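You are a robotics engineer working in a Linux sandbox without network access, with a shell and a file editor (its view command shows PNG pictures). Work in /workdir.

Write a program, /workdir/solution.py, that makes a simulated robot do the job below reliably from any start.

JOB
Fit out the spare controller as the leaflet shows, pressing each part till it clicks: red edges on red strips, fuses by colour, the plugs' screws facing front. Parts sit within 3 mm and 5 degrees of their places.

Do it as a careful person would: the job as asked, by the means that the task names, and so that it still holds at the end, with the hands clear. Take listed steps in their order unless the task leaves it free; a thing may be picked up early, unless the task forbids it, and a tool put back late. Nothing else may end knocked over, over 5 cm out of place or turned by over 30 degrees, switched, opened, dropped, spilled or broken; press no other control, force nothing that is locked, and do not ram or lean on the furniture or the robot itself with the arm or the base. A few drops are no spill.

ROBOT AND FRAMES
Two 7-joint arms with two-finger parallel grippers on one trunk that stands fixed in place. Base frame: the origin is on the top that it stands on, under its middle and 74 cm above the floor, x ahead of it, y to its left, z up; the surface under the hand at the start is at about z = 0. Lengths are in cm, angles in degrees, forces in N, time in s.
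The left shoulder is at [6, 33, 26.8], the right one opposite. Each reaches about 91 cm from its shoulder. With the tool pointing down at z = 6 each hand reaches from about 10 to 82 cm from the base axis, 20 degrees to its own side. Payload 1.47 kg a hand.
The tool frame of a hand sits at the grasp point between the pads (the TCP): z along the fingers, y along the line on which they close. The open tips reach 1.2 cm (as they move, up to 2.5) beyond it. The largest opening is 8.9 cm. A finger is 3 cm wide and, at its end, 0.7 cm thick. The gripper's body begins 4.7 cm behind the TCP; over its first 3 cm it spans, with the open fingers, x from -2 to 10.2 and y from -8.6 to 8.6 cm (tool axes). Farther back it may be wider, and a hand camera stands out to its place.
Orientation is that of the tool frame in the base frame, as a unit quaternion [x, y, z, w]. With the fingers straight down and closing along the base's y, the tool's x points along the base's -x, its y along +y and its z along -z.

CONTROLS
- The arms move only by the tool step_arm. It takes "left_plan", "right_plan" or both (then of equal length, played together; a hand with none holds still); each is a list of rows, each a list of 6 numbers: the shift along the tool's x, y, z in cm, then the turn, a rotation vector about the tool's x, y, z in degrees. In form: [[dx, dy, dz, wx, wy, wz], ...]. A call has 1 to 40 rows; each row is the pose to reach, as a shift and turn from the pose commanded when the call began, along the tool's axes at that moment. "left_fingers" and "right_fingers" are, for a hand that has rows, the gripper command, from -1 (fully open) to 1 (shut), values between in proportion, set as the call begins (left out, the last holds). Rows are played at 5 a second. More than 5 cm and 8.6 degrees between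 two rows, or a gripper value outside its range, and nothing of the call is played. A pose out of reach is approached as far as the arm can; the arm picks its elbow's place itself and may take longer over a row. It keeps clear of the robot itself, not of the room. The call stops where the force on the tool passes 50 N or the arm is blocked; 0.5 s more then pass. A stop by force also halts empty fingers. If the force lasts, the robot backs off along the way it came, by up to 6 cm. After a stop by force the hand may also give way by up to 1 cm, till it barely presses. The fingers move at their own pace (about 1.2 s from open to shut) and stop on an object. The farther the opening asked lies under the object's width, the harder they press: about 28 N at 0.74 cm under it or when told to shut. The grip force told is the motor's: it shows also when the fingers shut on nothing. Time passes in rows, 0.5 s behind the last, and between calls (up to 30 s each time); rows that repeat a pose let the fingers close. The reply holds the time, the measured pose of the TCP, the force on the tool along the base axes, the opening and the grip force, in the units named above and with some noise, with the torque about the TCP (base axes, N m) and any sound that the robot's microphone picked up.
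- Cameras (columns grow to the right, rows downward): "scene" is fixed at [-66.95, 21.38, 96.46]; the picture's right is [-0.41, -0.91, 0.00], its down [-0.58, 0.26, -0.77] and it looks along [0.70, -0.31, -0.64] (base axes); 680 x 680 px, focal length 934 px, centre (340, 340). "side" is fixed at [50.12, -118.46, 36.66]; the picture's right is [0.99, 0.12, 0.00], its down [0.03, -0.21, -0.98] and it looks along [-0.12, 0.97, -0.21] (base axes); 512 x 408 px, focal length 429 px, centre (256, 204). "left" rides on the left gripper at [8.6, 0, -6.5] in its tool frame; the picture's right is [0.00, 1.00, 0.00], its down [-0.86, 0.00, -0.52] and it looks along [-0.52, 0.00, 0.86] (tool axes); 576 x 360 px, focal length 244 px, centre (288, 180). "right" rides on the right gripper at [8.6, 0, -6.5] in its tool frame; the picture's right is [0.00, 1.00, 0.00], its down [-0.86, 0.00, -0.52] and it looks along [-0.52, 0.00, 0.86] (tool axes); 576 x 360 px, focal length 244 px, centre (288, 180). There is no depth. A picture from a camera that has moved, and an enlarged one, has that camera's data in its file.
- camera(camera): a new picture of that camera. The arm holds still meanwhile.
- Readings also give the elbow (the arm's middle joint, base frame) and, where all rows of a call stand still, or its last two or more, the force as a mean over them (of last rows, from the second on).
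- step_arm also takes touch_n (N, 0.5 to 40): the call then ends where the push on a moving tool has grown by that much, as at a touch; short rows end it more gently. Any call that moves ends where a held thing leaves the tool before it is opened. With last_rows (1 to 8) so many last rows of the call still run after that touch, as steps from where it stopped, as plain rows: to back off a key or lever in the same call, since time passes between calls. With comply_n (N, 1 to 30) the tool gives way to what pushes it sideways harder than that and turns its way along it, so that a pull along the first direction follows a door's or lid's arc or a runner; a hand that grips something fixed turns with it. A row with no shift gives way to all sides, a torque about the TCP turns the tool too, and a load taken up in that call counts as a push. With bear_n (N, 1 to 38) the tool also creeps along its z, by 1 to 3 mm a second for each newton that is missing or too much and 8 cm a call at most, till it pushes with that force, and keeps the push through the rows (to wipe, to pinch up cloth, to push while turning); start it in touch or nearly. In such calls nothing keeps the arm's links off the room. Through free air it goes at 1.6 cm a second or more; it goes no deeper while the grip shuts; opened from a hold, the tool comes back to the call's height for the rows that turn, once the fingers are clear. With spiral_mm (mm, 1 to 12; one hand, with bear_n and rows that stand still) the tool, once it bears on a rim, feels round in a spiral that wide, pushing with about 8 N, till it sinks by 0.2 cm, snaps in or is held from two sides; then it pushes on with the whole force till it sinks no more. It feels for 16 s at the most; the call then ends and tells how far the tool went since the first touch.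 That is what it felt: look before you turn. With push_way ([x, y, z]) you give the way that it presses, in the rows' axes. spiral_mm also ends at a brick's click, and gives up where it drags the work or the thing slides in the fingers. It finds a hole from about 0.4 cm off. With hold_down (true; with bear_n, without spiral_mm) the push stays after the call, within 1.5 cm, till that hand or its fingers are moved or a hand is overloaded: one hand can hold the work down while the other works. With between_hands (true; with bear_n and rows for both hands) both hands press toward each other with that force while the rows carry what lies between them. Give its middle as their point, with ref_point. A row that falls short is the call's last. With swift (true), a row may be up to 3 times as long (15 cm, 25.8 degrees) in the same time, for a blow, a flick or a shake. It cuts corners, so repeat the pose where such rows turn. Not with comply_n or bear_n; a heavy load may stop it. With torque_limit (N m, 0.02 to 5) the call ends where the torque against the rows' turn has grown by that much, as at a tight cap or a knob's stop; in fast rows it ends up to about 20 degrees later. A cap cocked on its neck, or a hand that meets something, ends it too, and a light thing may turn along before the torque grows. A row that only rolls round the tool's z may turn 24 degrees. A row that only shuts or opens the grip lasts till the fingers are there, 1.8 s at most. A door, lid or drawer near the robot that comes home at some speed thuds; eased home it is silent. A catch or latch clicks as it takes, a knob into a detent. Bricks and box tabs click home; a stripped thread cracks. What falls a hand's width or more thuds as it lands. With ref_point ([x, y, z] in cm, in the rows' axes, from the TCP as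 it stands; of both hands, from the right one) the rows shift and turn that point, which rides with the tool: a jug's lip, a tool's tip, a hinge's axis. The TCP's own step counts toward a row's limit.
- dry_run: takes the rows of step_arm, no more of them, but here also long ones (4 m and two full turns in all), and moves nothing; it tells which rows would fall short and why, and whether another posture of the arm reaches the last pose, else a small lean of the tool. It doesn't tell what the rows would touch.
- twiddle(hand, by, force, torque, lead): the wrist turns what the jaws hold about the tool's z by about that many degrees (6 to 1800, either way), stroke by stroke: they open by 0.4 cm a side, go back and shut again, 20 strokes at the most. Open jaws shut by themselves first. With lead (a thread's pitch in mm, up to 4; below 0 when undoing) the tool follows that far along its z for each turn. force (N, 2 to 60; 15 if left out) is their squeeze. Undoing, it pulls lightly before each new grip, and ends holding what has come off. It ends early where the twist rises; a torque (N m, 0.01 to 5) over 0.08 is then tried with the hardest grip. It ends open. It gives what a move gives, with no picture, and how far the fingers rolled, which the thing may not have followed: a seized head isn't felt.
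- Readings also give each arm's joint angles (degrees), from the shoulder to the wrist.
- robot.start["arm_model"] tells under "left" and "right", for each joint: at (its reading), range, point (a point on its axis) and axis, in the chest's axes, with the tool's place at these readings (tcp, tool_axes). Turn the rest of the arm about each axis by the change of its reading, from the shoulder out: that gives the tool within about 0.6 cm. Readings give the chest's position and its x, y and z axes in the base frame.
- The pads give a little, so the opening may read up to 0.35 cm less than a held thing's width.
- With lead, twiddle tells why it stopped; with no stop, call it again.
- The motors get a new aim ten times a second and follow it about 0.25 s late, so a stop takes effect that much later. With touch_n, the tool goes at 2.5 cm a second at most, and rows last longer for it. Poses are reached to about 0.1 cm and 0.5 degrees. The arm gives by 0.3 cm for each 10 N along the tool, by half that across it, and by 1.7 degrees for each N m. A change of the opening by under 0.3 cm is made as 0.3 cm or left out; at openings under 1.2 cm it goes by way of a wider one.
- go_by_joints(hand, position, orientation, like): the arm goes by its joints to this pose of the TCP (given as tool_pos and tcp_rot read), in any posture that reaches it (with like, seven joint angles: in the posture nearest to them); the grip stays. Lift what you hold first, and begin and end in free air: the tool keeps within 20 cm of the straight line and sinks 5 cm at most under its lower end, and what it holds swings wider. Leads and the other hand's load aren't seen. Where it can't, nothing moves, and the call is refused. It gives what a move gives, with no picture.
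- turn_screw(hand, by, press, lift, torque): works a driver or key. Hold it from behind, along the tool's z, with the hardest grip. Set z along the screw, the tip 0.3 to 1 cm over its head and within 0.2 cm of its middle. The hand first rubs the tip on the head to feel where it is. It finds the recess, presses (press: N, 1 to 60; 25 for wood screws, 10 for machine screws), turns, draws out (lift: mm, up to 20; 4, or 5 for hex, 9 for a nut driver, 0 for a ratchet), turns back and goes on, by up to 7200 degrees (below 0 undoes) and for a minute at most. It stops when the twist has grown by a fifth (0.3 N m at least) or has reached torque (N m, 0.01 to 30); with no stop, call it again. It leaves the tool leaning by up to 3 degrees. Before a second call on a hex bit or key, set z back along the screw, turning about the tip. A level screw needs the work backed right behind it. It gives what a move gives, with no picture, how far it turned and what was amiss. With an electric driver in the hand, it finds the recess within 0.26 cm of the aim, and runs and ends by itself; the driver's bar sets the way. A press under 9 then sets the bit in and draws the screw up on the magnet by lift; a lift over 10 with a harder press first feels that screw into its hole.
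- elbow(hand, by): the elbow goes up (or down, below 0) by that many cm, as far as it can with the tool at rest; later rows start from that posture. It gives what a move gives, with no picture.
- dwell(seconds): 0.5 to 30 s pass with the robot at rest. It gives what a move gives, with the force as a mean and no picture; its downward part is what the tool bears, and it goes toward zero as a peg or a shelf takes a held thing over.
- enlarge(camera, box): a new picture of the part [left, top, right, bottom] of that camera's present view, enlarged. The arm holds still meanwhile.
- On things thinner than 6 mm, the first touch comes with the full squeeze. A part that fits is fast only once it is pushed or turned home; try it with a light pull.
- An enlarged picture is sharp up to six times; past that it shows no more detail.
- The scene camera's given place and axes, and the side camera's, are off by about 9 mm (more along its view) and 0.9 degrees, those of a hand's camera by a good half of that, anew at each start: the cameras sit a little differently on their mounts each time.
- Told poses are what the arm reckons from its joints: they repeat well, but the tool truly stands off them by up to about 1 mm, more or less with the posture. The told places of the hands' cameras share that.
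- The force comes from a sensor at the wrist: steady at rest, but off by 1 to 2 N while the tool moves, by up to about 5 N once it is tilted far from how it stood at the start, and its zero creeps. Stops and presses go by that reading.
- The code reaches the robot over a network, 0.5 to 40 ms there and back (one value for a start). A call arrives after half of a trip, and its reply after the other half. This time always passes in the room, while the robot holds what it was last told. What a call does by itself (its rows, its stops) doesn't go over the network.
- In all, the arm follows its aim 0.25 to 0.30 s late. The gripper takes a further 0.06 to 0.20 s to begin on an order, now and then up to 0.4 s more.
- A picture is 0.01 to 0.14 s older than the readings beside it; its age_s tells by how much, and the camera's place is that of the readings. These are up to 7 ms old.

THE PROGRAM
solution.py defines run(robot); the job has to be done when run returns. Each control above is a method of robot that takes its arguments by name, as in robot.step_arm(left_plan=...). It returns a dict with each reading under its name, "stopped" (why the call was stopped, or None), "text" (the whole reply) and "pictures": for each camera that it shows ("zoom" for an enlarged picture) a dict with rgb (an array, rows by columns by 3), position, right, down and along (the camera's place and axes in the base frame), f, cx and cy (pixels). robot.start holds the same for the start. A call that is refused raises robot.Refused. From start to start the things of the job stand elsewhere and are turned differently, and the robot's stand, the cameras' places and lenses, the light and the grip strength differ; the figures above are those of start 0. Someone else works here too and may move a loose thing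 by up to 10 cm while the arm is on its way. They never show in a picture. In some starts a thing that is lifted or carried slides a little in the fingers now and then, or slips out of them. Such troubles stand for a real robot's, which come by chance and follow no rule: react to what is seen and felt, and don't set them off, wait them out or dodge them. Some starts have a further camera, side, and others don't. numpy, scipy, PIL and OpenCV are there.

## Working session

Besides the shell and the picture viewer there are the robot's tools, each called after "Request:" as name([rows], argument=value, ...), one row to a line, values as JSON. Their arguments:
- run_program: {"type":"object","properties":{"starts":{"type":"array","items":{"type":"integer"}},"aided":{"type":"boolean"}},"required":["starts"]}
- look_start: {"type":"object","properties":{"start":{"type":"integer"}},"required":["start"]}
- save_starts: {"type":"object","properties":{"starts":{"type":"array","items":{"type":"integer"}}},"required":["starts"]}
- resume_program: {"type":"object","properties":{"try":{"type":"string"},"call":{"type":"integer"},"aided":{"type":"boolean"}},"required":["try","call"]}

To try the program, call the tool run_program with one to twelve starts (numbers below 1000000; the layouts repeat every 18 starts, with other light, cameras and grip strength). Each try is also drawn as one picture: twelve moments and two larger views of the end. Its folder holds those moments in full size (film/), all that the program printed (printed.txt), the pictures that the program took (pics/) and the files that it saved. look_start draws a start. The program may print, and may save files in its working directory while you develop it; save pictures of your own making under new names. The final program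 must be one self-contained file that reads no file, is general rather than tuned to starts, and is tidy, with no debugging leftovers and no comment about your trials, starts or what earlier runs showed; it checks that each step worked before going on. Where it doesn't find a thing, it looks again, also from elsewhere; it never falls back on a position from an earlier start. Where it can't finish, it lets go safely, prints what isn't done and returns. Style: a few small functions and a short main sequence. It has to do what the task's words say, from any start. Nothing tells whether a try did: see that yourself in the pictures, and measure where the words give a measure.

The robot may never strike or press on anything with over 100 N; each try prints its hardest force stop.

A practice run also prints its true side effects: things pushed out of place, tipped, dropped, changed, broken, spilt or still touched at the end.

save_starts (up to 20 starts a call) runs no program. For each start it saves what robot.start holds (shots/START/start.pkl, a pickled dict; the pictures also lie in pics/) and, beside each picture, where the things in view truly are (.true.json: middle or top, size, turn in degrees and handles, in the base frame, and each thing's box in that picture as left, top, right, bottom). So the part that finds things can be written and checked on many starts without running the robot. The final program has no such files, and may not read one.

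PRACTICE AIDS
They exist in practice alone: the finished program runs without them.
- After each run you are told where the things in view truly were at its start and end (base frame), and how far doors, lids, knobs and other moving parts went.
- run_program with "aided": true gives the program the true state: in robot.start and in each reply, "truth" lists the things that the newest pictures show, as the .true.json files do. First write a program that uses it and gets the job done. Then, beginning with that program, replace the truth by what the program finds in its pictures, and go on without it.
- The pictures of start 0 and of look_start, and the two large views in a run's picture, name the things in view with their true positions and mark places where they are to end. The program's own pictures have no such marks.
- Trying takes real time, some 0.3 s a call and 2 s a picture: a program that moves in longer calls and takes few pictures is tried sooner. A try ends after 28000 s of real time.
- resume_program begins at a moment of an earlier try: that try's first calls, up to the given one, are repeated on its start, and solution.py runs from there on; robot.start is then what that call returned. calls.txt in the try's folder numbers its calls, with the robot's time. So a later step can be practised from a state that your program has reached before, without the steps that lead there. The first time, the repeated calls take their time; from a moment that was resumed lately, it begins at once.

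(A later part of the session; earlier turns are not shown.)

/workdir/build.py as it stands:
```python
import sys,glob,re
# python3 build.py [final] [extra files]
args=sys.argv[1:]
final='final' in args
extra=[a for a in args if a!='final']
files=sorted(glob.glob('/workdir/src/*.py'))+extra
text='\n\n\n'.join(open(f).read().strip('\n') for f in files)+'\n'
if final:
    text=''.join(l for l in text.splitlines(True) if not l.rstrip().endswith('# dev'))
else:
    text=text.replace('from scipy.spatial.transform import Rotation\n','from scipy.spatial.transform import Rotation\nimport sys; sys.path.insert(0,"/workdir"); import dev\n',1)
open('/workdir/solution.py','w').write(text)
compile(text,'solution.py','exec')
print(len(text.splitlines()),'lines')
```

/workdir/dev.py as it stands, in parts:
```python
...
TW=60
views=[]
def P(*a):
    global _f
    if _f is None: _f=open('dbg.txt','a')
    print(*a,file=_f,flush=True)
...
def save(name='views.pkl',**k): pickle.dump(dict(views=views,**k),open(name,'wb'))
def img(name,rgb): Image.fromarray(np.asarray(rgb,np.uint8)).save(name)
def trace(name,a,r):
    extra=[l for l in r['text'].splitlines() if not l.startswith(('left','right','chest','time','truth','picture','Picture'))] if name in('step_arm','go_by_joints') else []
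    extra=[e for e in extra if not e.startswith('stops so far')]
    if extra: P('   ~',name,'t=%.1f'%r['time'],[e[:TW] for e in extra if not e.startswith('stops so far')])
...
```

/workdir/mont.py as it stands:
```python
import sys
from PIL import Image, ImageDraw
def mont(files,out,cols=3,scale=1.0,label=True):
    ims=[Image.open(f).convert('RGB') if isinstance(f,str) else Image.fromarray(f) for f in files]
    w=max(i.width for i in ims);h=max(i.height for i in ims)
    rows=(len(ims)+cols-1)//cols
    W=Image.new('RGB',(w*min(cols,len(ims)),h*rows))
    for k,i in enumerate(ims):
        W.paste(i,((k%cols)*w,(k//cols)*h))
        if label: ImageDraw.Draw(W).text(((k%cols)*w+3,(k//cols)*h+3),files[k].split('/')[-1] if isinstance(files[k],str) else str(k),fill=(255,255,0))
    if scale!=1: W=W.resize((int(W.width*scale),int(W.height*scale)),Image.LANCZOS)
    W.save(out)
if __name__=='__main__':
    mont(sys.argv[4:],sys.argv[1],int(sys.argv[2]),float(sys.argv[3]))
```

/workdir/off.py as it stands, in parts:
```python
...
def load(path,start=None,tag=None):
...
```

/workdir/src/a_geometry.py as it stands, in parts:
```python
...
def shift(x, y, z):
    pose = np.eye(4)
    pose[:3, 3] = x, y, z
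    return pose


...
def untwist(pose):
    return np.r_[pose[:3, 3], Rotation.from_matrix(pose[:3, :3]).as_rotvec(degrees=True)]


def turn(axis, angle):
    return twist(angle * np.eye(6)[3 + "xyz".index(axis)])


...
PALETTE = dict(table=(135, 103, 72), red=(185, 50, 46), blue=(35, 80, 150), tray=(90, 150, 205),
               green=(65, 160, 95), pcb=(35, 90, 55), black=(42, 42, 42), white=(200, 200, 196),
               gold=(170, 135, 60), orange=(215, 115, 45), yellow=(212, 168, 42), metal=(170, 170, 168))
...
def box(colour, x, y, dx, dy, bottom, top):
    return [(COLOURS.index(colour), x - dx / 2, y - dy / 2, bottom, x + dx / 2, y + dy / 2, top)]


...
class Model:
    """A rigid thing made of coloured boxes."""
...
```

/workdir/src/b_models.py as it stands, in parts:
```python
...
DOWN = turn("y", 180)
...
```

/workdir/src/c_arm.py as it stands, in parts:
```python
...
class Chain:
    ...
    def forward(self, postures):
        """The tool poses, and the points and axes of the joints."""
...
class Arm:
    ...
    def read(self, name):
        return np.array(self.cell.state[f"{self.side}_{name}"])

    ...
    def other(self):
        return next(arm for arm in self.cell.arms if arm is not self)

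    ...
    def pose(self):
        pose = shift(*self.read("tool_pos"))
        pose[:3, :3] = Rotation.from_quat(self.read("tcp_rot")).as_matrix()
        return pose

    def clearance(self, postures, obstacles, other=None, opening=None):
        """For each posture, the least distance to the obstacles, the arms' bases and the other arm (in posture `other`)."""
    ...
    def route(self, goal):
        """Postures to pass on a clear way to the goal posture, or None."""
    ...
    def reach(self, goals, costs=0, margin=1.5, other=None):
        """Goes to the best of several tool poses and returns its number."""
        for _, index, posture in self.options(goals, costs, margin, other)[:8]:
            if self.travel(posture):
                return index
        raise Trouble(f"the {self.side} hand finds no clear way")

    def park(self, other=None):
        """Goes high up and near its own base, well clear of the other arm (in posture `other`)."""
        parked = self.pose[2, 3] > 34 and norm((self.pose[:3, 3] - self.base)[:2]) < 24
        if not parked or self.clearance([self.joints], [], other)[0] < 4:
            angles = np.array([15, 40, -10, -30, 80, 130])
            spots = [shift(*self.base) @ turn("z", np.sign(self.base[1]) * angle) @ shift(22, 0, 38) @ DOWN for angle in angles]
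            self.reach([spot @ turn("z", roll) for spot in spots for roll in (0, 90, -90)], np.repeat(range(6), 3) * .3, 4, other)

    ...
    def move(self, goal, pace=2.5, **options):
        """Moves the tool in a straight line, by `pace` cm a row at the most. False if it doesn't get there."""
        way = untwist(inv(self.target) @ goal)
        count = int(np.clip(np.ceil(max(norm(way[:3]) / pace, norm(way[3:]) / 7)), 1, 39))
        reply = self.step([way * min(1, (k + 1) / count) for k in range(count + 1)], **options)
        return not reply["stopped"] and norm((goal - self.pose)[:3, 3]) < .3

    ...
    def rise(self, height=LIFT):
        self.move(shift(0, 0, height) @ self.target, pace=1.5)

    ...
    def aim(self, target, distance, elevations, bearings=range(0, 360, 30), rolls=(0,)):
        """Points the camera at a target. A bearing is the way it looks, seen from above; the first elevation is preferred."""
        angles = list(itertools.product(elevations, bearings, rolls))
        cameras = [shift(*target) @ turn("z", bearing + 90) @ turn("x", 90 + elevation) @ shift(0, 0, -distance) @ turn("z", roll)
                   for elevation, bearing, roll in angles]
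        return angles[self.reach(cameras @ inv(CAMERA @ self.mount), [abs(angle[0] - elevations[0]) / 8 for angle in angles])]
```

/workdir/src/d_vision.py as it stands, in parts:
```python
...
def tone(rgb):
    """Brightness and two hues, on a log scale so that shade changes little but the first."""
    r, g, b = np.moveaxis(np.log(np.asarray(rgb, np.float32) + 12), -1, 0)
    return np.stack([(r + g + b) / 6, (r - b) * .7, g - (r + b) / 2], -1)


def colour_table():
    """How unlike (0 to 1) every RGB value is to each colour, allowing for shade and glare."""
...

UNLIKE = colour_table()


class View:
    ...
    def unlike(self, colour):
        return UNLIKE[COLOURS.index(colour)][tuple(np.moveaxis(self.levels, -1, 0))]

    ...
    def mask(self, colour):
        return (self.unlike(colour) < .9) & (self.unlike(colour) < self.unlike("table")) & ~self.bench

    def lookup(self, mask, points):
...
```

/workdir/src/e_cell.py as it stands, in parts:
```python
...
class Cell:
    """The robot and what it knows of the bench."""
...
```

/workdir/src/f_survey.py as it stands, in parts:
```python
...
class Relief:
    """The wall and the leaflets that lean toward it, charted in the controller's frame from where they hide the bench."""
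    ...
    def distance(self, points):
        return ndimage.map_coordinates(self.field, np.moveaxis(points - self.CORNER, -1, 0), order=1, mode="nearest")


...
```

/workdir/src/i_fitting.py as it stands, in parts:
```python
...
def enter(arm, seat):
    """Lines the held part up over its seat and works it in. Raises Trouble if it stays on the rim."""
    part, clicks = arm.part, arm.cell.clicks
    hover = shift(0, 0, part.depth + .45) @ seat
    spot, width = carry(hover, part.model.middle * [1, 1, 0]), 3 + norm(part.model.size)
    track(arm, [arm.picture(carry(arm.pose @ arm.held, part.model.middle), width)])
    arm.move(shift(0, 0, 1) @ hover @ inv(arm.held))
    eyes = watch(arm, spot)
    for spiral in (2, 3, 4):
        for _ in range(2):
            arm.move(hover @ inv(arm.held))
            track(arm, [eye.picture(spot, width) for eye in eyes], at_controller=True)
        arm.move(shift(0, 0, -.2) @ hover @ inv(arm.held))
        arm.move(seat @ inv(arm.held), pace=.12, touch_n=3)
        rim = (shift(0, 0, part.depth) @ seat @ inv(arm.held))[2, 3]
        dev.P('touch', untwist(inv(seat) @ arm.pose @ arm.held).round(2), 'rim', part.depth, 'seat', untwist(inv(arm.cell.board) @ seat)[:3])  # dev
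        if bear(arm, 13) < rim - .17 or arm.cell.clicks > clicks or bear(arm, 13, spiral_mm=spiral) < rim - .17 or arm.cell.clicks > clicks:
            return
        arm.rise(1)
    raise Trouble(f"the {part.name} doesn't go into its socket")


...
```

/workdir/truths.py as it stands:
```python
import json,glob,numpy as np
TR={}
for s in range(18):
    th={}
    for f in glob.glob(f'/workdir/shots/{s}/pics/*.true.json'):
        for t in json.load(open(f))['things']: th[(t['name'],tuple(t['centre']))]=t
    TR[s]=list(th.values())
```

```bash
cd /workdir && wc -l src/* && python3 - <<'E'
s=open('src/f_survey.py').read()
s=s.replace('''        return ndimage.map_coordinates(self.field, np.moveaxis(points - self.CORNER, -1, 0), order=1, mode="nearest")''','''        return ndimage.map_coordinates(self.field, (points - self.CORNER).reshape(-1, 3).T, order=1, mode="nearest").reshape(points.shape[:-1])''')
open('src/f_survey.py','w').write(s)
E
python3 build.py; python3 t.py runs/024_start10 runs/024_start0
```

```text
  114 src/a_geometry.py
   93 src/b_models.py
   70 src/b_parts.py
  261 src/c_arm.py
  227 src/d_vision.py
   35 src/e_cell.py
  135 src/f_survey.py
   80 src/g_finding.py
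  244 src/h_handling.py
  129 src/i_fitting.py
 1388 total
1407 lines
runs/024_start10 775 3.8375370502471924
   stepper driver 1 2.0 0.2:* 0.3:* 0.5:* 0.6:* 0.6:*
   processor board 8.7 0.6:* 0.9:fan 1.0:fuse ho 1.4:stepper 1.5:stepper 1.5:stepper 1.5:(24,-63) 1.6:(29,-63) 1.7:stepper
   relay 6.7 0.5:* 0.6:(42,-44) 0.7:(51,-46) 0.8:(47,-40) 1.0:(-5,-16) 1.0:(35,-66) 1.1:(53,-42) 1.1:(55,-45) 1.2:(40,-43)
   red fuse 2.1 0.5:* 0.6:process 1.3:(-5,-10) 1.3:(-5,26) 1.8:stepper 1.8:(-5,-16) 2.1:(3,28) 2.3:(-5,-20) 2.3:(64,19)
   yellow fuse 2.1 0.4:stepper 0.5:* 1.0:stepper 1.0:(3,29) 1.1:(30,49) 1.2:stepper 1.3:medium  1.3:small t 1.4:large t
   3-pole plug 4.0 0.3:medium  0.6:* 0.7:large t 1.6:(58,19)
   4-pole plug 5.0 0.3:* 0.5:large t 0.8:small t 1.4:(58,19)
   6-pole plug 7.1 0.4:* 0.6:medium  1.0:(58,19) 1.2:small t
   fan bridge 51.3 0.7:* 0.7:* 1.1:fuse ho 1.9:(7,58) 2.0:(16,52) 2.4:(28,-2) 2.5:(6,50) 2.5:(28,-24) 2.7:(15,61)
   fan 13.9 0.5:* 0.6:fuse ho 0.8:process 1.9:stepper 1.9:stepper 2.0:fan bri 2.0:stepper 2.0:(24,-63) 2.0:(29,-63)
runs/024_start0 250 1.2409822940826416
   stepper driver 1 2.0 0.3:* 0.3:* 0.4:* 0.5:* 0.9:*
   processor board 8.7 0.3:* 0.6:fan 0.9:fan 1.3:stepper 1.4:red fus 1.6:(61,-56) 1.6:(64,-52) 1.6:stepper 1.7:stepper
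   relay 6.7 0.6:red fus 0.6:* 0.7:(23,-59) 0.9:(71,-37) 1.3:(70,-50) 1.4:(75,-55) 1.5:process 1.5:(49,-8) 1.6:fan bri
   red fuse 2.1 0.3:process 0.5:* 1.3:(55,-40) 2.1:process 2.1:stepper 2.2:(24,-60) 2.2:(18,-53) 2.2:stepper 2.6:(-24,-12)
   yellow fuse 2.1 0.3:(28,-36) 0.4:(46,-25) 0.5:stepper 1.1:fuse ho 1.2:(50,-30) 1.4:(46,-32) 1.5:stepper 1.6:large t 2.0:(-6,35)
   3-pole plug 4.0 0.4:large t 0.4:* 0.5:large t 0.5:medium 
   4-pole plug 5.0 0.5:large t 0.5:large t 0.5:small t 0.8:*
   6-pole plug 7.1 0.6:* 0.8:* 0.9:small t 1.1:medium 
   fan bridge 51.3 0.8:(73,-33) 1.3:red fus 2.6:process 3.0:stepper 3.1:(42,-40) 3.2:fan 3.3:stepper 3.3:(61,-56) 3.3:(64,-52)
   fan 13.9 0.4:process 0.4:* 0.5:* 1.0:red fus 1.8:stepper 2.1:(61,-56) 2.1:(64,-52) 2.1:stepper 2.1:stepper
```

```bash
cd /workdir && python3 - <<'E'
s=open('src/d_vision.py').read()
s=s.replace('''        return (self.unlike(colour) < .9) & (self.unlike(colour) < self.unlike("table")) & ~self.bench
''','''        """Where a colour shows."""
        mask = self.unlike(colour) < np.minimum(.8, UNLIKE.min(0)[tuple(np.moveaxis(self.levels, -1, 0))] + .08)
        if colour not in ("black", "white"):
            mask &= norm(self.tone[..., 1:], axis=-1) > .55 * norm(tone(PALETTE[colour])[1:])
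        return mask & ~self.bench
''')
s=s.replace("UNLIKE.min(0)[tuple","LEAST_UNLIKE[tuple").replace("UNLIKE = colour_table()\n","UNLIKE = colour_table()\nLEAST_UNLIKE = UNLIKE.min(0)\n")
open('src/d_vision.py','w').write(s)
E
python3 build.py; python3 t.py runs/024_start10 runs/024_start0 runs/024_start2
```

```text
1412 lines
runs/024_start10 388 3.9366822242736816
   stepper driver 1 2.0 0.4:* 0.6:* 0.7:* 1.0:* 1.1:*
   processor board 8.7 0.7:fan 0.8:* 2.0:(32,-22) 2.2:(32,-4) 2.2:(25,-22) 2.3:(35,-67) 2.4:(25,-4) 2.5:(44,62) 2.7:(35,-73)
   relay 6.7 0.5:* 1.0:(35,-66) 1.2:(35,-72) 1.4:(35,-79) 2.9:stepper 3.1:stepper
   red fuse 2.1 0.5:* 0.8:process
   yellow fuse 2.1 0.3:*
   3-pole plug 4.0 0.3:medium  0.4:large t 0.7:*
   4-pole plug 5.0 0.3:* 0.4:large t 0.9:small t
   6-pole plug 7.1 0.4:* 0.6:medium  1.3:small t
   fan bridge 51.3 0.7:* 0.7:* 1.1:fuse ho 2.7:(28,-24) 3.1:stepper 3.3:(24,-64) 3.3:(29,-63) 3.4:(28,-3) 3.4:stepper
   fan 13.9 0.5:* 1.2:process 2.5:(32,-22) 2.6:(32,-4) 2.7:(25,-22) 2.8:(35,-67) 2.9:(25,-4) 3.0:(44,62) 3.1:(35,-73)
runs/024_start0 144 1.3723430633544922
   stepper driver 1 2.0 0.4:* 0.6:* 0.8:* 0.9:* 1.5:* 1.6:(37,-25)
   processor board 8.7 0.4:fan 0.4:(34,-13) 0.5:* 2.3:* 2.4:yellow  2.6:(71,-51) 2.8:(76,-55) 3.2:stepper 3.4:stepper
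   relay 6.7 0.6:* 1.2:(70,-50) 1.3:(75,-55) 3.5:stepper
   red fuse 2.1 0.6:process 0.8:(55,-40) 1.4:*
   yellow fuse 2.1 0.5:fuse ho
   3-pole plug 4.0 0.4:large t 0.4:large t 0.4:* 0.7:medium 
   4-pole plug 5.0 0.4:large t 0.6:large t 0.6:small t 0.9:*
   6-pole plug 7.1 0.7:* 1.0:* 1.0:small t 1.3:medium 
   fan bridge 51.3 0.9:(73,-33) 1.3:red fus 2.7:process 2.8:(22,-11) 3.0:(40,-21) 3.1:(36,-26) 3.2:(42,-40) 3.4:(64,-52) 3.4:(61,-56)
   fan 13.9 0.5:* 0.9:(34,-13) 0.9:process 2.8:process 2.8:yellow  3.1:(71,-51) 3.3:(76,-55) 3.7:stepper 3.9:stepper
runs/024_start2 162 1.3132030963897705
   stepper driver 1 2.0 0.3:* 0.4:* 0.7:* 1.5:* 1.7:*
   processor board 8.7 0.5:* 0.7:(31,-9) 0.8:fan 1.7:stepper 2.2:* 2.3:(67,-47) 2.4:(72,-51) 2.5:(77,-56) 2.5:stepper
   relay 6.7 0.3:* 1.2:(66,-47) 1.4:(72,-51) 1.5:(76,-56) 3.1:stepper 3.2:stepper 3.2:process
   red fuse 2.1 0.6:process 0.8:* 2.2:stepper 2.5:stepper
   yellow fuse 2.1 0.6:fuse ho
   3-pole plug 4.0 0.3:medium  0.3:large t 1.0:*
   4-pole plug 5.0 0.4:large t 0.4:* 1.2:small t
   6-pole plug 7.1 0.7:* 0.8:medium  1.5:small t
   fan bridge 51.3 1.3:fuse ho 2.7:(18,-6) 2.7:(-23,-9) 2.9:process 2.9:(30,-22) 3.2:stepper 3.3:(32,-22) 3.4:(57,-52) 3.4:(61,-49)
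   fan 13.9 0.6:* 0.9:process 1.1:(31,-9) 2.2:stepper 2.6:process 2.7:(67,-47) 2.9:(72,-51) 3.0:(77,-56) 3.0:stepper
```

```bash
df -h /workdir | tail -1; du -sh /workdir/runs
```

```text
/dev/vda        252G  1.8G   80G   3% /
340M	/workdir/runs
```

Request:
run_program(starts=[0])

```text
start 0: the program ran to its end; ended at 538 s after 362 calls; force stops 1, the hardest at 68 N; side effects: none; picture: runs/025_start0/film.png
truly, at the start (base frame, cm): stepper driver middle [27.2, -33.1, 0.7], turned 84.0 degrees; stepper driver middle [43.8, -23.6, 0.7], turned 151.0 degrees; stepper driver middle [22.8, -1.5, 0.7], turned 107.0 degrees; stepper driver middle [20.5, -27.1, 0.7], turned -97.0 degrees; stepper driver middle [20.3, 20.1, 0.7], turned 130.0 degrees; processor board middle [37.1, -7.0, 0.7], turned 48.0 degrees; relay middle [10.3, 2.7, 0.9], turned 160.0 degrees; red fuse middle [53.1, -37.1, 1.4], turned -74.0 degrees; yellow fuse middle [52.0, -33.2, 1.4], turned -74.0 degrees; small terminal plug middle [44.6, -29.8, 0.7], turned 1.0 degrees; medium terminal plug middle [43.1, -13.9, 1.1], turned -44.0 degrees; large terminal plug middle [47.9, -26.6, 1.1], turned -54.0 degrees; fan bridge middle [72.6, -30.2, 2.2], turned -107.0 degrees; fan middle [41.0, -37.4, 0.8], turned -138.0 degrees; controller leaflet middle [56.4, -1.9, 13.3], turned -54.0 degrees; fuse holder middle [52.5, -35.1, 0.6], turned -74.0 degrees
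truly, at the end (base frame, cm): stepper driver middle [28.1, -14.9, 4.1], turned -44.0 degrees; stepper driver middle [26.0, -12.8, 2.7], turned -45.0 degrees; stepper driver middle [29.9, -16.7, 2.6], turned -45.0 degrees; stepper driver middle [28.0, -14.8, 2.7], turned -45.0 degrees; stepper driver middle [20.3, 20.1, 0.7], turned 130.0 degrees; processor board middle [37.1, -7.0, 0.7], turned 48.0 degrees; relay middle [10.3, 2.7, 0.9], turned 160.0 degrees; red fuse middle [53.1, -37.1, 1.4], turned -74.0 degrees; yellow fuse middle [52.0, -33.2, 1.4], turned -74.0 degrees; small terminal plug middle [44.6, -29.8, 0.7], turned 1.0 degrees; medium terminal plug middle [43.1, -13.9, 1.1], turned -44.0 degrees; large terminal plug middle [55.4, -26.0, 1.1], turned -38.0 degrees; fan bridge middle [72.6, -30.2, 2.2], turned -107.0 degrees; fan middle [41.0, -37.4, 0.8], turned -138.0 degrees
stepper driver 2: the stepper driver 2 didn't click
stepper driver 4: the left hand finds no clear way
stepper driver 4: the left hand finds no clear way
stepper driver 4: the left hand finds no clear way
stepper driver 4: the left hand finds no clear way
stepper driver 4: the left hand finds no clear way
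stepper driver 4: the left hand finds no clear way
Stopped: the stepper driver 4 could not be fitted. Not fitted: stepper driver 4, stepper driver 5, processor board, relay, red fuse, yellow fuse, 3-pole plug, 4-pole plug, 6-pole plug, fan bridge, fan
```

```bash
cd /workdir && grep -v -e '  guess' -e '\[o0' -e 'changed by as much' -e '^calib' -e '^ \[' -e "stopped in row .* the force on the tool" runs/025_start0/dbg.txt | sed 's/np.float64//g' | cut -c1-175 | sed -n '3,112p'
```

```text
   ~ go_by_joints t=81.7 ['stopped (left hand): the force on the tool passed its limit ']
lookout left 24 30 the left arm met something on its way
===== stepper driver 1 t=81.7 cpu 16
inspect right [ 43.2 -23.3   1. ] stepper driver 1 quality 0.76 t=93
ways [((2.6), 'l', 'low', 1.4), ((3.5), 'l', 'low', 1.4), ((4.0), 'l', 'low', 1.4), ((4.2), 'l', 'low', 1.4), ((4.5), 'r', 'low', 1.4), ((5.7), 'r', 'low', 1.4)]
hover left [-0.    0.12  0.01 -0.14  0.1  -0.26] share 0.76 tilt 15
grasp 2.05 2.03 27.9 [-0.2 -0.3 -0.2]
track [[0.06, 0.12, -0.04, 0.55, -0.33, -0.17], [0.0, 0.0, -0.0, -0.0, -0.0, -0.0], [-0.04, -0.08, 0.01, 0.01, 0.02, -0.0]] [0.668 0.544]
take 1.31 1.3 [-0.2  0.  -0.1] [ 0.3 -0.5  0. ] [0. 0. 0. 0. 0. 0.]
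REFUSED right [ 34.   12.3   4.6 147.2 -44.7 -35.5  -3.4] [ 39.76   -6.541   2.299 155.236 -22.337   3.365  43.576]
track [[-0.19, -0.01, -0.03, -1.26, -0.02, -0.45], [-0.0, -0.0, -0.0, -0.0, -0.0, -0.0]] [0.921]
track [[0.05, 0.0, -0.06, -0.06, -0.03, -0.13], [0.0, 0.04, 0.02, 0.01, 0.01, -0.09], [-0.09, 0.05, 0.05, 0.11, -0.17, -0.01]] [0.811 0.689 0.692 0.774]
track [[0.01, 0.0, -0.0, -0.48, 0.0, -0.11], [-0.01, 0.05, 0.02, -0.0, -0.02, -0.09], [-0.09, 0.05, 0.05, 0.11, -0.16, -0.01]] [0.838 0.711 0.693 0.772]
touch [ 0.03  0.07  0.63 -0.08  0.07  0.1 ] rim 0.58 seat [-5.6   0.8   1.47]
  bear 13 {} [-5.58  0.85  2.03] [-3.5 -2.8 13.3] t=152
   ~ step_arm t=169.0 ['the right tool went since the first touch: [-0.04, -0.19, -0']
  bear 13 {'spiral_mm': 2} [-5.47  0.74  1.81] [ 5.8 -0.6  8. ] t=169
  bear 18 {} [-5.48  0.74  1.77] [ 0.3 -2.1 17.5] t=171
  bear 23 {} [-5.5   0.74  1.69] [ 0.9 -5.4 22.9] t=173
  bear 2 {} [-5.49  0.74  1.69] [5.1 2.7 3.2] t=175
  bear 20 {} [-5.65  1.07  6.47] [-3.5 -2.9 21.8] t=184
  bear 30 {} [-5.7   1.14  6.36] [-6.4 -3.6 29.5] t=186
   ~ step_arm t=187.8 ['heard: snap']
  bear 38 {} [-5.72  1.    6.25] [-12.3  -6.7  39.7] t=188
FITTED stepper driver 1 1 [ 0.14 -0.04  0.2   0.23 -1.95  0.26] share 0.70 t=191
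===== stepper driver 2 t=192.2 cpu 26
inspect left [ 20.5 -27.8   1. ] stepper driver 2 quality 0.66 t=205
ways [((7.3), 'r', 'low', 1.4)]
hover right [-0.01  0.07 -0.02  0.15  0.04 -0.11] share 0.76 tilt 1
grasp 2.05 2.03 27.8 [ 0.1 -0.2  0.2]
track [[-0.14, -0.05, 0.04, -0.66, -0.91, -0.53], [0.0, -0.0, -0.0, 0.0, -0.0, 0.0], [-0.04, 0.06, 0.05, -0.02, -0.0, -0.01]] [0.797 0.664]
take 1.29 1.3 [-0.5 -0.5  0.1] [ 0.3 -0.3 -0.6] [0. 0. 0. 0. 0. 0.]
track [[-0.01, -0.04, 0.02, -1.47, 0.03, -0.32], [-0.0, -0.0, 0.0, -0.0, 0.0, -0.0]] [0.9]
track [[0.01, 0.03, -0.05, -0.36, 0.31, 0.4], [-0.03, -0.06, 0.04, 0.12, -0.03, -0.06], [0.01, 0.09, 0.02, 0.15, -0.04, -0.02]] [0.781 0.767 0.66  0.802]
track [[0.01, -0.0, -0.01, 0.02, -0.06, -0.06], [-0.03, -0.05, 0.01, 0.13, -0.02, -0.06], [0.0, 0.08, 0.02, 0.14, -0.04, -0.02]] [0.823 0.77  0.688 0.799]
touch [ 0.01 -0.05  0.68 -0.26  0.02 -0.05] rim 0.58 seat [-2.8   0.8   1.47]
  bear 13 {} [-2.74  0.72  1.96] [-3.6  5.6 13.1] t=279
   ~ step_arm t=296.0 ['the left tool went since the first touch: [-0.02, 0.04, -0.1']
  bear 13 {'spiral_mm': 2} [-2.71  0.76  1.83] [ 3.6 -3.1  6.1] t=296
  bear 18 {} [-2.71  0.76  1.82] [ 0.7  2.7 18.2] t=298
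  bear 23 {} [-2.72  0.77  1.76] [-0.3  5.1 23.1] t=300
  bear 2 {} [-2.72  0.78  1.76] [ 4.5 -5.4  2. ] t=302
  bear 20 {} [-2.61  0.75  6.43] [-2.4  6.6 19.3] t=311
  bear 30 {} [-2.58  0.74  6.4 ] [-4.6 11.7 29.3] t=313
  bear 38 {} [-2.54  0.74  6.35] [-6.5 15.8 37.9] t=315
  bear 38 {} [-2.54  0.74  6.35] [-6.4 15.8 37.9] t=317
FITTED stepper driver 2 0 [0.12 0.04 0.23 2.28 2.83 0.06] share 0.75 t=320
TROUBLE stepper driver 2 the stepper driver 2 didn't click t=321
inspect right [ 27.3 -32.4   1. ] stepper driver 2 quality 0.76 t=333
ways [((5.0), 'r', 'low', 1.4), ((5.6), 'r', 'low', 1.4), ((6.9), 'r', 'low', 1.4), ((6.9), 'r', 'low', 1.4)]
hover right [-0.01 -0.05 -0.04 -0.09  0.12 -0.43] share 0.92 tilt 15
grasp 2.05 2.03 27.8 [ 0.  -0.1  0.1]
track [[0.07, 0.16, 0.03, -0.21, 0.17, 0.26], [0.0, 0.0, 0.0, 0.0, -0.0, 0.0], [-0.1, -0.08, 0.01, -0.03, 0.02, -0.03]] [0.83  0.687]
take 1.31 1.3 [0.1 0.1 0.5] [ 0.  -0.3 -0.5] [0. 0. 0. 0. 0. 0.]
track [[0.0, -0.06, -0.03, -1.55, -0.73, -0.36], [0.0, -0.0, -0.0, -0.0, -0.0, -0.0]] [0.909]
track [[0.01, 0.02, -0.02, 2.03, 0.9, 0.01], [-0.03, -0.05, 0.02, 0.14, 0.02, -0.06], [-0.01, -0.01, -0.06, 0.07, 0.03, -0.01]] [0.587 0.7   0.6   0.716]
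track [[-0.06, -0.02, -0.08, 0.93, -5.84, 0.25], [-0.03, -0.03, 0.02, 0.11, 0.02, -0.05], [-0.01, -0.01, -0.06, 0.08, 0.03, -0.01]] [0.543 0.735 0.655 0.729]
   ~ step_arm t=388.1 ['heard: snap']
touch [ 0.25 -0.03  1.44  0.1  -0.21  0.08] rim 0.58 seat [-2.8   0.8   1.47]
  bear 13 {} [-2.5   0.76  2.9 ] [-2.   5.  12.7] t=391
  bear 2 {} [-2.55  0.8   2.9 ] [ 0.5 -2.5  2.3] t=393
FITTED stepper driver 2 1 [ 0.07 -0.01  0.12 -1.7   0.28  0.74] share 0.50 t=397
===== stepper driver 3 t=398.1 cpu 48
inspect left [22.5 -0.8  1. ] stepper driver 3 quality 0.84 t=405
ways [((2.3), 'r', 'low', 1.4), ((2.7), 'r', 'low', 1.4), ((3.3), 'l', 'low', 1.4), ((3.8), 'r', 'low', 1.4), ((4.2), 'r', 'low', 1.4), ((5.5), 'l', 'low', 1.4)]
hover right [-0.02  0.07 -0.06 -0.11  0.05 -0.01] share 0.89 tilt 15
grasp 2.05 2.03 27.5 [0.1 0.3 0.4]
track [[0.07, 0.13, 0.05, -0.18, -0.31, -0.3], [0.0, 0.0, 0.0, 0.0, -0.0, 0.0], [-0.1, -0.07, 0.03, -0.02, 0.01, -0.02]] [0.862 0.67 ]
take 1.29 1.3 [ 0.4 -0.7  0.1] [-1.1  0.8 -0.3] [0. 0. 0. 0. 0. 0.]
track [[-0.02, -0.06, -0.03, -1.52, -0.59, -0.01], [-0.0, -0.0, -0.0, -0.0, -0.0, -0.0]] [0.851]
track [[0.08, 0.06, -0.06, -0.34, -0.36, -0.12], [-0.02, -0.05, 0.02, 0.08, -0.04, -0.05], [0.0, 0.08, -0.0, 0.12, -0.02, -0.01]] [0.764 0.751 0.64  0.774]
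track [[-0.0, -0.0, 0.02, -0.08, 0.43, -0.08], [-0.01, -0.06, 0.02, 0.08, -0.04, -0.05], [0.0, 0.08, -0.0, 0.12, -0.02, -0.02]] [0.706 0.747 0.667 0.776]
touch [ 0.   -0.03  0.54 -0.    0.05 -0.16] rim 0.58 seat [0.   0.8  1.47]
  bear 13 {} [0.03 0.78 1.72] [-4.   5.  12.6] t=462
   ~ step_arm t=464.0 ['heard: snap']
  bear 18 {} [0.07 0.79 1.5 ] [-5.2  8.  18.4] t=464
  bear 2 {} [0.07 0.8  1.5 ] [-1.6 -2.5  2. ] t=466
FITTED stepper driver 3 1 [ 0.18  0.02  0.23 -0.38 -1.99 -0.98] share 0.60 t=470
===== stepper driver 4 t=471.2 cpu 58
inspect right [19.9 20.7  1. ] stepper driver 4 quality 0.73 t=480
ways [((2.8), 'r', 'low', 1.4), ((3.3), 'r', 'low', 1.4), ((3.5), 'r', 'low', 1.4), ((4.2), 'r', 'low', 1.4), ((4.7), 'l', 'low', 1.4), ((5.2), 'l', 'low', 1.4)]
TROUBLE stepper driver 4 the left hand finds no clear way t=483
inspect right [19.9 20.7  1. ] stepper driver 4 quality 0.70 t=488
ways [((3.8), 'r', 'low', 1.4), ((4.4), 'r', 'low', 1.4), ((4.5), 'r', 'low', 1.4), ((5.3), 'r', 'low', 1.4), ((5.8), 'l', 'low', 1.4), ((6.6), 'l', 'low', 1.4)]
TROUBLE stepper driver 4 the left hand finds no clear way t=491
inspect right [19.9 20.7  1. ] stepper driver 4 quality 0.66 t=497
ways [((3.4), 'r', 'low', 1.4), ((4.6), 'r', 'low', 1.4), ((5.0), 'r', 'low', 1.4), ((5.6), 'l', 'low', 1.4), ((5.7), 'r', 'low', 1.4), ((6.2), 'l', 'low', 1.4)]
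TROUBLE stepper driver 4 the left hand finds no clear way t=500
inspect right [19.9 20.7  1. ] stepper driver 4 quality 0.70 t=511
ways [((4.2), 'r', 'low', 1.4), ((5.7), 'r', 'low', 1.4), ((5.9), 'r', 'low', 1.4), ((5.9), 'r', 'low', 1.4), ((6.8), 'l', 'low', 1.4), ((9.2), 'l', 'low', 1.4)]
TROUBLE stepper driver 4 the left hand finds no clear way t=514
inspect right [19.9 20.7  1. ] stepper driver 4 quality 0.65 t=520
ways [((3.7), 'r', 'low', 1.4), ((4.5), 'r', 'low', 1.4), ((4.8), 'r', 'low', 1.4), ((4.9), 'l', 'low', 1.4), ((5.7), 'l', 'low', 1.4), ((6.8), 'r', 'low', 1.4)]
TROUBLE stepper driver 4 the left hand finds no clear way t=524
inspect right [19.9 20.7  1. ] stepper driver 4 quality 0.71 t=529
ways [((4.3), 'r', 'low', 1.4), ((4.3), 'r', 'low', 1.4), ((5.1), 'r', 'low', 1.4), ((6.7), 'r', 'low', 1.4), ((7.6), 'l', 'low', 1.4), ((8.6), 'l', 'low', 1.4)]
TROUBLE stepper driver 4 the left hand finds no clear way t=533
```

```bash
cd /workdir && python3 - <<'E'
s=open('dev.py').read()
s=s[:s.index('calls=0')]+'''
def checkpoint(cell,part,tag=''):
    if not tag: P('=====',part.name,'t=%.1f'%cell.state['time'],'cpu %.0f'%time.process_time())
    rel=cell.tall[1][0]
    if not os.path.exists('field.npy'): np.save('field.npy',rel.field.astype(np.float16))
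    st={k:v for k,v in cell.start.items() if k not in('pictures','truth')}
    st['pictures']={k:dict(f=v['f'],shape=v['rgb'].shape) for k,v in cell.start['pictures'].items() if k in('left','right')}
    pickle.dump(dict(start=st,board=cell.board,arms=[(a.mount,a.balance,a.target,a.held,cell.parts.index(a.part) if a.part else None) for a in cell.arms],fitted=[p.fitted for p in cell.parts],
        sightings=[tuple(s) for s in cell.sightings],time=cell.state['time'],ncalls=ncalls,clicks=cell.clicks),open('ck%02d%s.pkl'%(cell.parts.index(part),tag),'wb'))
def restore(G,robot,path):
    d=pickle.load(open('/workdir/runs/'+path+'.pkl','rb'));run='/workdir/runs/'+path.split('/')[0]
    st=dict(d['start']);pics={k:dict(f=v['f'],rgb=np.zeros(v['shape'])) for k,v in st['pictures'].items()}
    st.update(robot.start);st['pictures']=pics;robot.start=st
    cell=G['Cell'](robot);cell.board=d['board']
    global ncalls;ncalls=d['ncalls']
    rel=object.__new__(G['Relief']);rel.field=np.load(run+'/field.npy').astype(float);cell.tall.append((rel,cell.board))
    for p,f in zip(cell.parts,d['fitted']): p.fitted=f
    for a,(m,b,t,h,k) in zip(cell.arms,d['arms']): a.mount,a.balance,a.target,a.held,a.part=m,b,t,h,None if k is None else cell.parts[k]
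    cell.sightings=[G['Sighting'](*s) for s in d['sightings']]
    for r in pickle.load(open(run+'/views.pkl','rb'))['views']:
        if r['tag']=='survey':
            t=r['told'];cell.views.append(G['View'](dict(rgb=r['rgb'],f=r['f'],cx=r['centre'][0]+.5,cy=r['centre'][1]+.5,position=t[:3,3],right=t[:3,0],down=t[:3,1],along=t[:3,2]),cell.arms[r['side']=='right']))
            views.append(r)
    return cell
'''
a=s.index('def trace'); b=s.index('_n=0')
s=s[:a]+'''ncalls=0
last=[]
def trace(name,a,r):
    global ncalls;ncalls+=1
    extra=[l for l in r['text'].splitlines() if not l.startswith(('left','right','chest','time','truth','picture','Picture','stops so far')) and 'changed by as much' not in l] if name in('step_arm','go_by_joints') else []
    if extra: P('   ~',name,'#%d t=%.1f'%(ncalls,r['time']),[e[:TW] for e in extra])
    if 'passed its limit' in r['text'] or 'blocked' in r['text']:
        P('   BUMP',{k:np.round(v,1).tolist() if not isinstance(v,str) else v for k,v in a.items() if 'plan' not in k},[(k,r[k]) for k in r if 'joint' in k or 'tool_pos' in k or 'wrist_force' in k])
'''+s[b:]
s=s.replace("TW=60","TW=100")
open('dev.py','w').write(s)
s=open('src/i_fitting.py').read()
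s=s.replace("        arm.move(shift(0, 0, -.2) @ hover @ inv(arm.held))\n","        dev.checkpoint(arm.cell, part, 'hover')  # dev\n        arm.move(shift(0, 0, -.2) @ hover @ inv(arm.held))\n")
open('src/i_fitting.py','w').write(s)
E
cat > ck.py <<'E'
import pickle,glob,sys
for f in sorted(glob.glob('/workdir/runs/%s/ck*.pkl'%sys.argv[1])):
    d=pickle.load(open(f,'rb'));print(f.split('/')[-1][:-4],d.get('ncalls'),'t=%.0f'%d['time'],end='; ')
E
awk '$2>70 && $2<83' runs/025_start0/calls.txt | tr '\n' ';'; python3 - <<'E'
from off import *
cell,vs,d=load('runs/025_start0',tag='survey');cell.board=d['board']
cell.views=vs[:10];R=Relief(cell);cell.tall.append((R,cell.board))
print('wall at',np.flatnonzero(np.isinf(R.height[0])).min()-40, [ (v.arm.side,v.pose[:3,3].round()) for v in vs[::5]])
cell.views=vs;R2=Relief(cell);print('wall at',np.flatnonzero(np.isinf(R2.height[0])).min()-40)
L=cell.arms[0]
for v in vs[::5]: print(v.rec['joints'])
cell.state['left_joint angles']=vs[-1].rec['joints']['left'];cell.state['right_joint angles']=[-34.5,-48.5,-3,130.2,-2,98.2,93.1]
def tr(p):
    vias=L.route(p);print('goal',p,'vias',vias)
    qs=np.linspace(L.joints,vias[0],12);print(L.clearance(qs,[(R,cell.board)],False,8.9).round(1),L.chain.forward(qs)[0][:,:3,3].round());return True
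L.travel=tr
L.aim((24,30,0),50,(90,80,70))
E
```

```text
55 70.2 s go_by_joints;56 71.7 s go_by_joints;57 72.9 s go_by_joints;58 72.9 s camera;59 72.9 s enlarge;60 73.0 s enlarge;61 73.0 s enlarge;62 73.0 s enlarge;63 74.4 s go_by_joints;64 75.6 s go_by_joints;65 77.1 s go_by_joints;66 77.1 s camera;67 77.1 s enlarge;68 77.2 s enlarge;69 77.2 s enlarge;70 77.2 s enlarge;71 78.6 s go_by_joints;72 81.7 s go_by_joints;wall at 46 [('right', array([ 28., -30.,  51.])), ('left', array([26., 14., 48.])), ('right', array([ 48., -26.,  50.])), ('left', array([30., -6., 50.])), ('right', array([ 28., -48.,  50.]))]
wall at 47
{'left': array([  28.7,   22.4,   15.9,   59.7,   -6. ,   98.7, -137.4]), 'right': array([ 25.2, -21.6,   4.9, 110.5, -15.3, 117.5, 145.4])}
{'left': array([  14.4,   -9.5,   10.3,   98.9,   15.8,  118.4, -151.8]), 'right': array([ 25.1, -21.6,   5. , 110.4, -15.3, 117.5, 145.4])}
{'left': array([-17.7, -50.9,  14. , 129.9,  11. , 100.1,  73.4]), 'right': array([ 22.3, -31.1,   2.7, 127.8, -25.9,  66. ,  61.9])}
{'left': array([ 32.5, -34.3,  27.3, 123.8,   0.2,  59.7,  29.8]), 'right': array([-14.2, -48.6,  -0.5, 130.5,  -0.3,  97.8,  90.3])}
{'left': array([-17.6, -51.1,  13.9, 129.9,  10.9, 100.1,  73.2]), 'right': array([-11.7, -33.4,   7.6, 123.5, -24.4, 102. , 111.7])}
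goal [ 17.569 -86.113   4.201 142.669  -5.626  93.833  17.664] vias [array([ 17.569, -86.113,   4.201, 142.669,  -5.626,  93.833,  17.664])]
[ 4.5  5.1  5.8  6.6  7.5  8.4  9.1  9.9 10.7 11.1 11.2 11.4] [[28. 29. 38.]
 [27. 29. 39.]
 [26. 29. 39.]
 [25. 29. 39.]
 [24. 29. 40.]
 [23. 29. 40.]
 [23. 29. 41.]
 [22. 29. 41.]
 [21. 29. 41.]
 [21. 29. 41.]
 [20. 30. 42.]
 [20. 30. 42.]]
```

```bash
cd /workdir && cat > exp/e5.py <<'E'
def run(robot):
    dev.P({k: v for k, v in robot.start.items() if k not in ('text', 'pictures')})
    dev.P(robot.start['text'][:900])
    dev.img('scene.png', robot.camera(camera='scene')['pictures']['scene']['rgb'])
    dev.img('left.png', robot.camera(camera='left')['pictures']['left']['rgb'])
E
python3 build.py exp/e5.py
```

```text
1420 lines
```

Request:
resume_program(try="025_start0", call=72)

```text
start 0: the program ran to its end; ended at 82 s after 2 calls; force stops 1, the hardest at 68 N; side effects: none; picture: runs/026_start0/film.png
truly, at the start (base frame, cm): stepper driver middle [27.2, -33.1, 0.7], turned 84.0 degrees; stepper driver middle [43.8, -23.6, 0.7], turned 151.0 degrees; stepper driver middle [22.8, -1.5, 0.7], turned 107.0 degrees; stepper driver middle [20.5, -27.1, 0.7], turned -97.0 degrees; stepper driver middle [20.3, 20.1, 0.7], turned 130.0 degrees; processor board middle [37.1, -7.0, 0.7], turned 48.0 degrees; relay middle [10.3, 2.7, 0.9], turned 160.0 degrees; red fuse middle [53.1, -37.1, 1.4], turned -74.0 degrees; yellow fuse middle [52.0, -33.2, 1.4], turned -74.0 degrees; small terminal plug middle [44.6, -29.8, 0.7], turned 1.0 degrees; medium terminal plug middle [43.1, -13.9, 1.1], turned -44.0 degrees; large terminal plug middle [47.9, -26.6, 1.1], turned -54.0 degrees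; fan bridge middle [72.6, -30.2, 2.2], turned -107.0 degrees; fan middle [41.0, -37.4, 0.8], turned -138.0 degrees; controller leaflet middle [56.4, -1.9, 13.3], turned -54.0 degrees; fuse holder middle [52.5, -35.1, 0.6], turned -74.0 degrees
truly, at the end (base frame, cm): stepper driver middle [27.2, -33.1, 0.7], turned 84.0 degrees; stepper driver middle [43.8, -23.6, 0.7], turned 151.0 degrees; stepper driver middle [22.8, -1.5, 0.7], turned 107.0 degrees; stepper driver middle [20.5, -27.1, 0.7], turned -97.0 degrees; stepper driver middle [20.3, 20.1, 0.7], turned 130.0 degrees; processor board middle [37.1, -7.0, 0.7], turned 48.0 degrees; relay middle [10.3, 2.7, 0.9], turned 160.0 degrees; red fuse middle [53.1, -37.1, 1.4], turned -74.0 degrees; yellow fuse middle [52.0, -33.2, 1.4], turned -74.0 degrees; small terminal plug middle [44.6, -29.8, 0.7], turned 1.0 degrees; medium terminal plug middle [43.1, -13.9, 1.1], turned -44.0 degrees; large terminal plug middle [47.9, -26.6, 1.1], turned -54.0 degrees; fan bridge middle [72.6, -30.2, 2.2], turned -107.0 degrees; fan middle [41.0, -37.4, 0.8], turned -138.0 degrees; controller leaflet middle [56.4, -1.9, 13.3], turned -54.0 degrees
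```

```bash
cd /workdir && head -3 runs/026_start0/dbg.txt | cut -c1-900; python3 mont.py v/a.png 2 0.8 runs/026_start0/scene.png runs/026_start0/left.png
```

```text
{'stopped': 'stopped (left hand): the force on the tool passed its limit at 68 N (the readings are from after the stop); the commanded pose is now the measured one', 'time': 81.7, 'left_tool_pos': [44.31, 20.32, 43.82], 'left_tcp_rot': [0.625, 0.359, 0.31, 0.62], 'left_wrist_force': [-0.7, -1.4, 0.0], 'left_wrist_torque': [-0.02, -0.02, 0.09], 'left_opening': 8.88, 'left_finger_force': 0.0, 'left_joint angles': [25.1, -52.4, -5.5, 153.6, 124.9, 14.2, -37.2], 'left_elbow': [-11.91, 42.0, 48.8], 'right_tool_pos': [27.24, -38.69, 37.99], 'right_tcp_rot': [-0.609, 0.793, 0.0, 0.0], 'right_wrist_force': [-0.1, 0.1, 0.2], 'right_wrist_torque': [0.0, -0.03, 0.0], 'right_opening': 8.88, 'right_finger_force': 0.1, 'right_joint angles': [-14.4, -48.4, -0.3, 130.3, -0.3, 98.1, 90.2], 'right_elbow': [-11.82, -28.4, 50.19], 'chest position': [-0.01, 0.02, 26.8], 'chest axes': [[1.0, 0.0003, 0.0], [-0
time: 81.7
left_tool_pos: [44.31, 20.32, 43.82]
```

View /workdir/v/a.png

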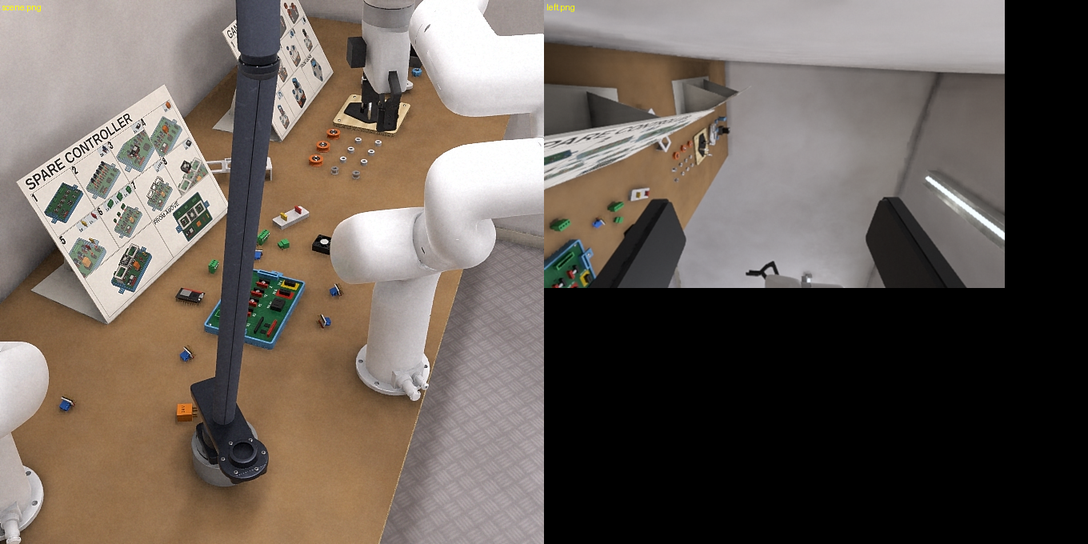

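```bash
cd /workdir && cat > exp/e5.py <<'E'
def run(robot):
    import pickle
    cell = Cell(robot)
    L, R = cell.arms
    for arm in cell.arms:
        arm.rise(max(0, 40 - arm.pose[2, 3]))
    cell.tall[1:] = [(Model(box("white", 145, 0, 200, 300, 0, 27) + box("white", 170, 0, 200, 300, 0, 200)), np.eye(4)), (Model(box("white", 0, 0, 400, 400, 0, 12)), np.eye(4))]
    L.park()
    rng = np.random.default_rng(1)
    log = []
    call = cell.call
    def spy(name, **a):
        if name != 'go_by_joints':
            return call(name, **a)
        arm = cell.arms[a['hand'] == 'right']
        q0 = arm.joints
        tools = arm.chain.forward(np.linspace(q0, a['like'], 13))[0]
        dry = robot.dry_run(**{arm.side + '_plan': [untwist(inv(arm.pose) @ t).tolist() for t in tools[1:]]})
        rec = dict(side=arm.side, q0=q0, like=np.array(a['like']), dry=dry['text'], other=arm.other.joints)
        if not log: dev.P({k: v for k, v in dry.items() if k != 'pictures'})
        log.append(rec)
        r = call(name, **a)
        rec.update(got=arm.joints, stopped=r['stopped'])
        return r
    cell.call = spy
    for k in range(170):
        spot = np.array([rng.uniform(5, 45), rng.uniform(-60, 10), 0])
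        try:
            if k % 3 == 0:
                R.aim(spot, rng.choice([35, 50]), (rng.uniform(50, 90),), (rng.uniform(0, 360),))
            elif k % 3 == 1:
                R.reach([shift(*spot + [0, 0, 17]) @ turn('z', rng.uniform(0, 360)) @ turn('y', rng.uniform(-40, 40)) @ DOWN])
            else:
                R.aim(spot, 40, (35, 42), (rng.uniform(0, 360),), rolls=(0, 90, 180, 270))
        except Trouble as t:
            pass
    pickle.dump(log, open('log.pkl', 'wb'))
E
python3 build.py exp/e5.py
```

```text
1452 lines
```

Request:
run_program(starts=[10], aided=true)

```text
start 10: the program ran to its end; ended at 517 s after 394 calls; force stops 0; side effects: none; picture: runs/027_start10/film.png
truly, at the start (base frame, cm): stepper driver middle [24.8, 20.3, 0.7], turned 163.0 degrees; stepper driver middle [35.1, 7.1, 0.7], turned 3.0 degrees; stepper driver middle [41.8, -16.3, 0.7], turned 178.0 degrees; stepper driver middle [9.7, -0.4, 0.7], turned 94.0 degrees; stepper driver middle [39.8, -9.8, 0.7], turned 107.0 degrees; processor board middle [44.4, 15.0, 0.7], turned 11.0 degrees; relay middle [44.5, 0.6, 0.9], turned 172.0 degrees; red fuse middle [37.6, -38.9, 0.2], turned -26.0 degrees; yellow fuse middle [20.9, -27.0, 0.2], turned -6.0 degrees; small terminal plug middle [37.1, -31.7, 1.1], turned -61.0 degrees; medium terminal plug middle [30.7, -28.0, 0.7], turned -46.0 degrees; large terminal plug middle [43.0, -27.7, 0.7], turned -135.0 degrees; fan bridge middle [47.9, -42.7, 2.2], turned 180.0 degrees; fan middle [14.9, -39.2, 0.8], turned 29.0 degrees; controller leaflet middle [61.4, -5.7, 13.3], turned -87.0 degrees; fuse holder middle [30.5, -44.5, 0.6], turned -90.0 degrees
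truly, at the end (base frame, cm): stepper driver middle [24.8, 20.3, 0.7], turned 163.0 degrees; stepper driver middle [35.1, 7.1, 0.7], turned 3.0 degrees; stepper driver middle [41.8, -16.3, 0.7], turned 178.0 degrees; stepper driver middle [9.7, -0.4, 0.7], turned 94.0 degrees; stepper driver middle [39.8, -9.8, 0.7], turned 107.0 degrees; processor board middle [44.4, 15.0, 0.7], turned 11.0 degrees; relay middle [44.5, 0.6, 0.9], turned 172.0 degrees; red fuse middle [37.6, -38.9, 0.2], turned -26.0 degrees; yellow fuse middle [20.9, -27.0, 0.2], turned -6.0 degrees; small terminal plug middle [37.1, -31.7, 1.1], turned -61.0 degrees; medium terminal plug middle [30.7, -28.0, 0.7], turned -46.0 degrees; large terminal plug middle [43.0, -27.7, 0.7], turned -135.0 degrees; fan bridge middle [47.9, -42.7, 2.2], turned 180.0 degrees; fan middle [14.9, -39.2, 0.8], turned 29.0 degrees; whale rib middle [19.5, 46.7, 5.1], turned 0.0 degrees; tail fluke middle [28.8, 53.5, 1.7], turned 0.0 degrees
```

```bash
cd /workdir && head -c 700 runs/027_start10/dbg.txt; python3 - <<'E'
import pickle,numpy as np,collections,re
np.set_printoptions(precision=0,suppress=True,linewidth=200)
log=pickle.load(open('runs/027_start10/log.pkl','rb'))
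print(len(log))
c=collections.Counter()
for r in log:
    d=abs(r['got']-r['like']).max() if 'got' in r else -1
    kind='refused' if d<0 else 'far' if d>25 else 'mid' if d>10 else 'near'
    dry=re.sub(r'[-\d.]+','#',r['dry'])[:110].replace('\n',' | ')
    c[kind,dry]+=1
    if kind in('far','refused'): print(kind,r['q0'],r['like'],r.get('got'),bool(r.get('stopped')))
for k,v in sorted(c.items()): print(v,k)
E
```

```text
{'stopped': None, 'text': 'every row is in reach', 'every row is in reach': '', 'truth': [{'name': 'stepper driver', 'centre': [24.8, 20.3, 0.7], 'size': [1.6, 2.0, 2.3], 'yaw': 163.0, 'tilt': 105, 'foot_top_z': [-0.3, 1.8]}, {'name': 'stepper driver', 'centre': [35.1, 7.1, 0.7], 'size': [1.6, 2.0, 2.3], 'yaw': 3.0, 'tilt': 105, 'foot_top_z': [-0.3, 1.8]}, {'name': 'stepper driver', 'centre': [41.8, -16.3, 0.7], 'size': [1.6, 2.0, 2.3], 'yaw': 178.0, 'tilt': 105, 'foot_top_z': [-0.3, 1.8]}, {'name': 'stepper driver', 'centre': [9.7, -0.4, 0.7], 'size': [1.6, 2.0, 2.3], 'yaw': 94.0, 'tilt': 105, 'foot_top_z': [-0.3, 1.8]}, {'name': 'stepper driver', 'centre': [39.8, -9.8, 0.7], 'size': [1.6, 195
far [-29. -38.  12. 146. -70. -34.  -6.] [ 30. -67.   1. 150. -11.   8. -64.] [ -20.  -56.    5.  128. -104.  -48.   39.] False
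1 ('far', 'every row is in reach')
3 ('mid', 'every row is in reach')
181 ('near', 'every row is in reach')
1 ('near', 'right hand would fall short: row #, # (row #: joint #, # at its end (# is at the shoulder); short by # cm and ')
4 ('near', "right hand would fall short: row #, # (row #: the arm would meet the robot's body; short by # cm and # degrees")
3 ('near', 'right hand would fall short: row #, #, # (row #: joint #, # at its end (# is at the shoulder); short by # cm a')
1 ('near', "right hand would fall short: row #, #, # (row #: the arm would meet the robot's body; short by # cm and # degr")
1 ('near', "right hand would fall short: row #, #, #, # (row #: the arm would meet the robot's body; short by # cm and # d")
```

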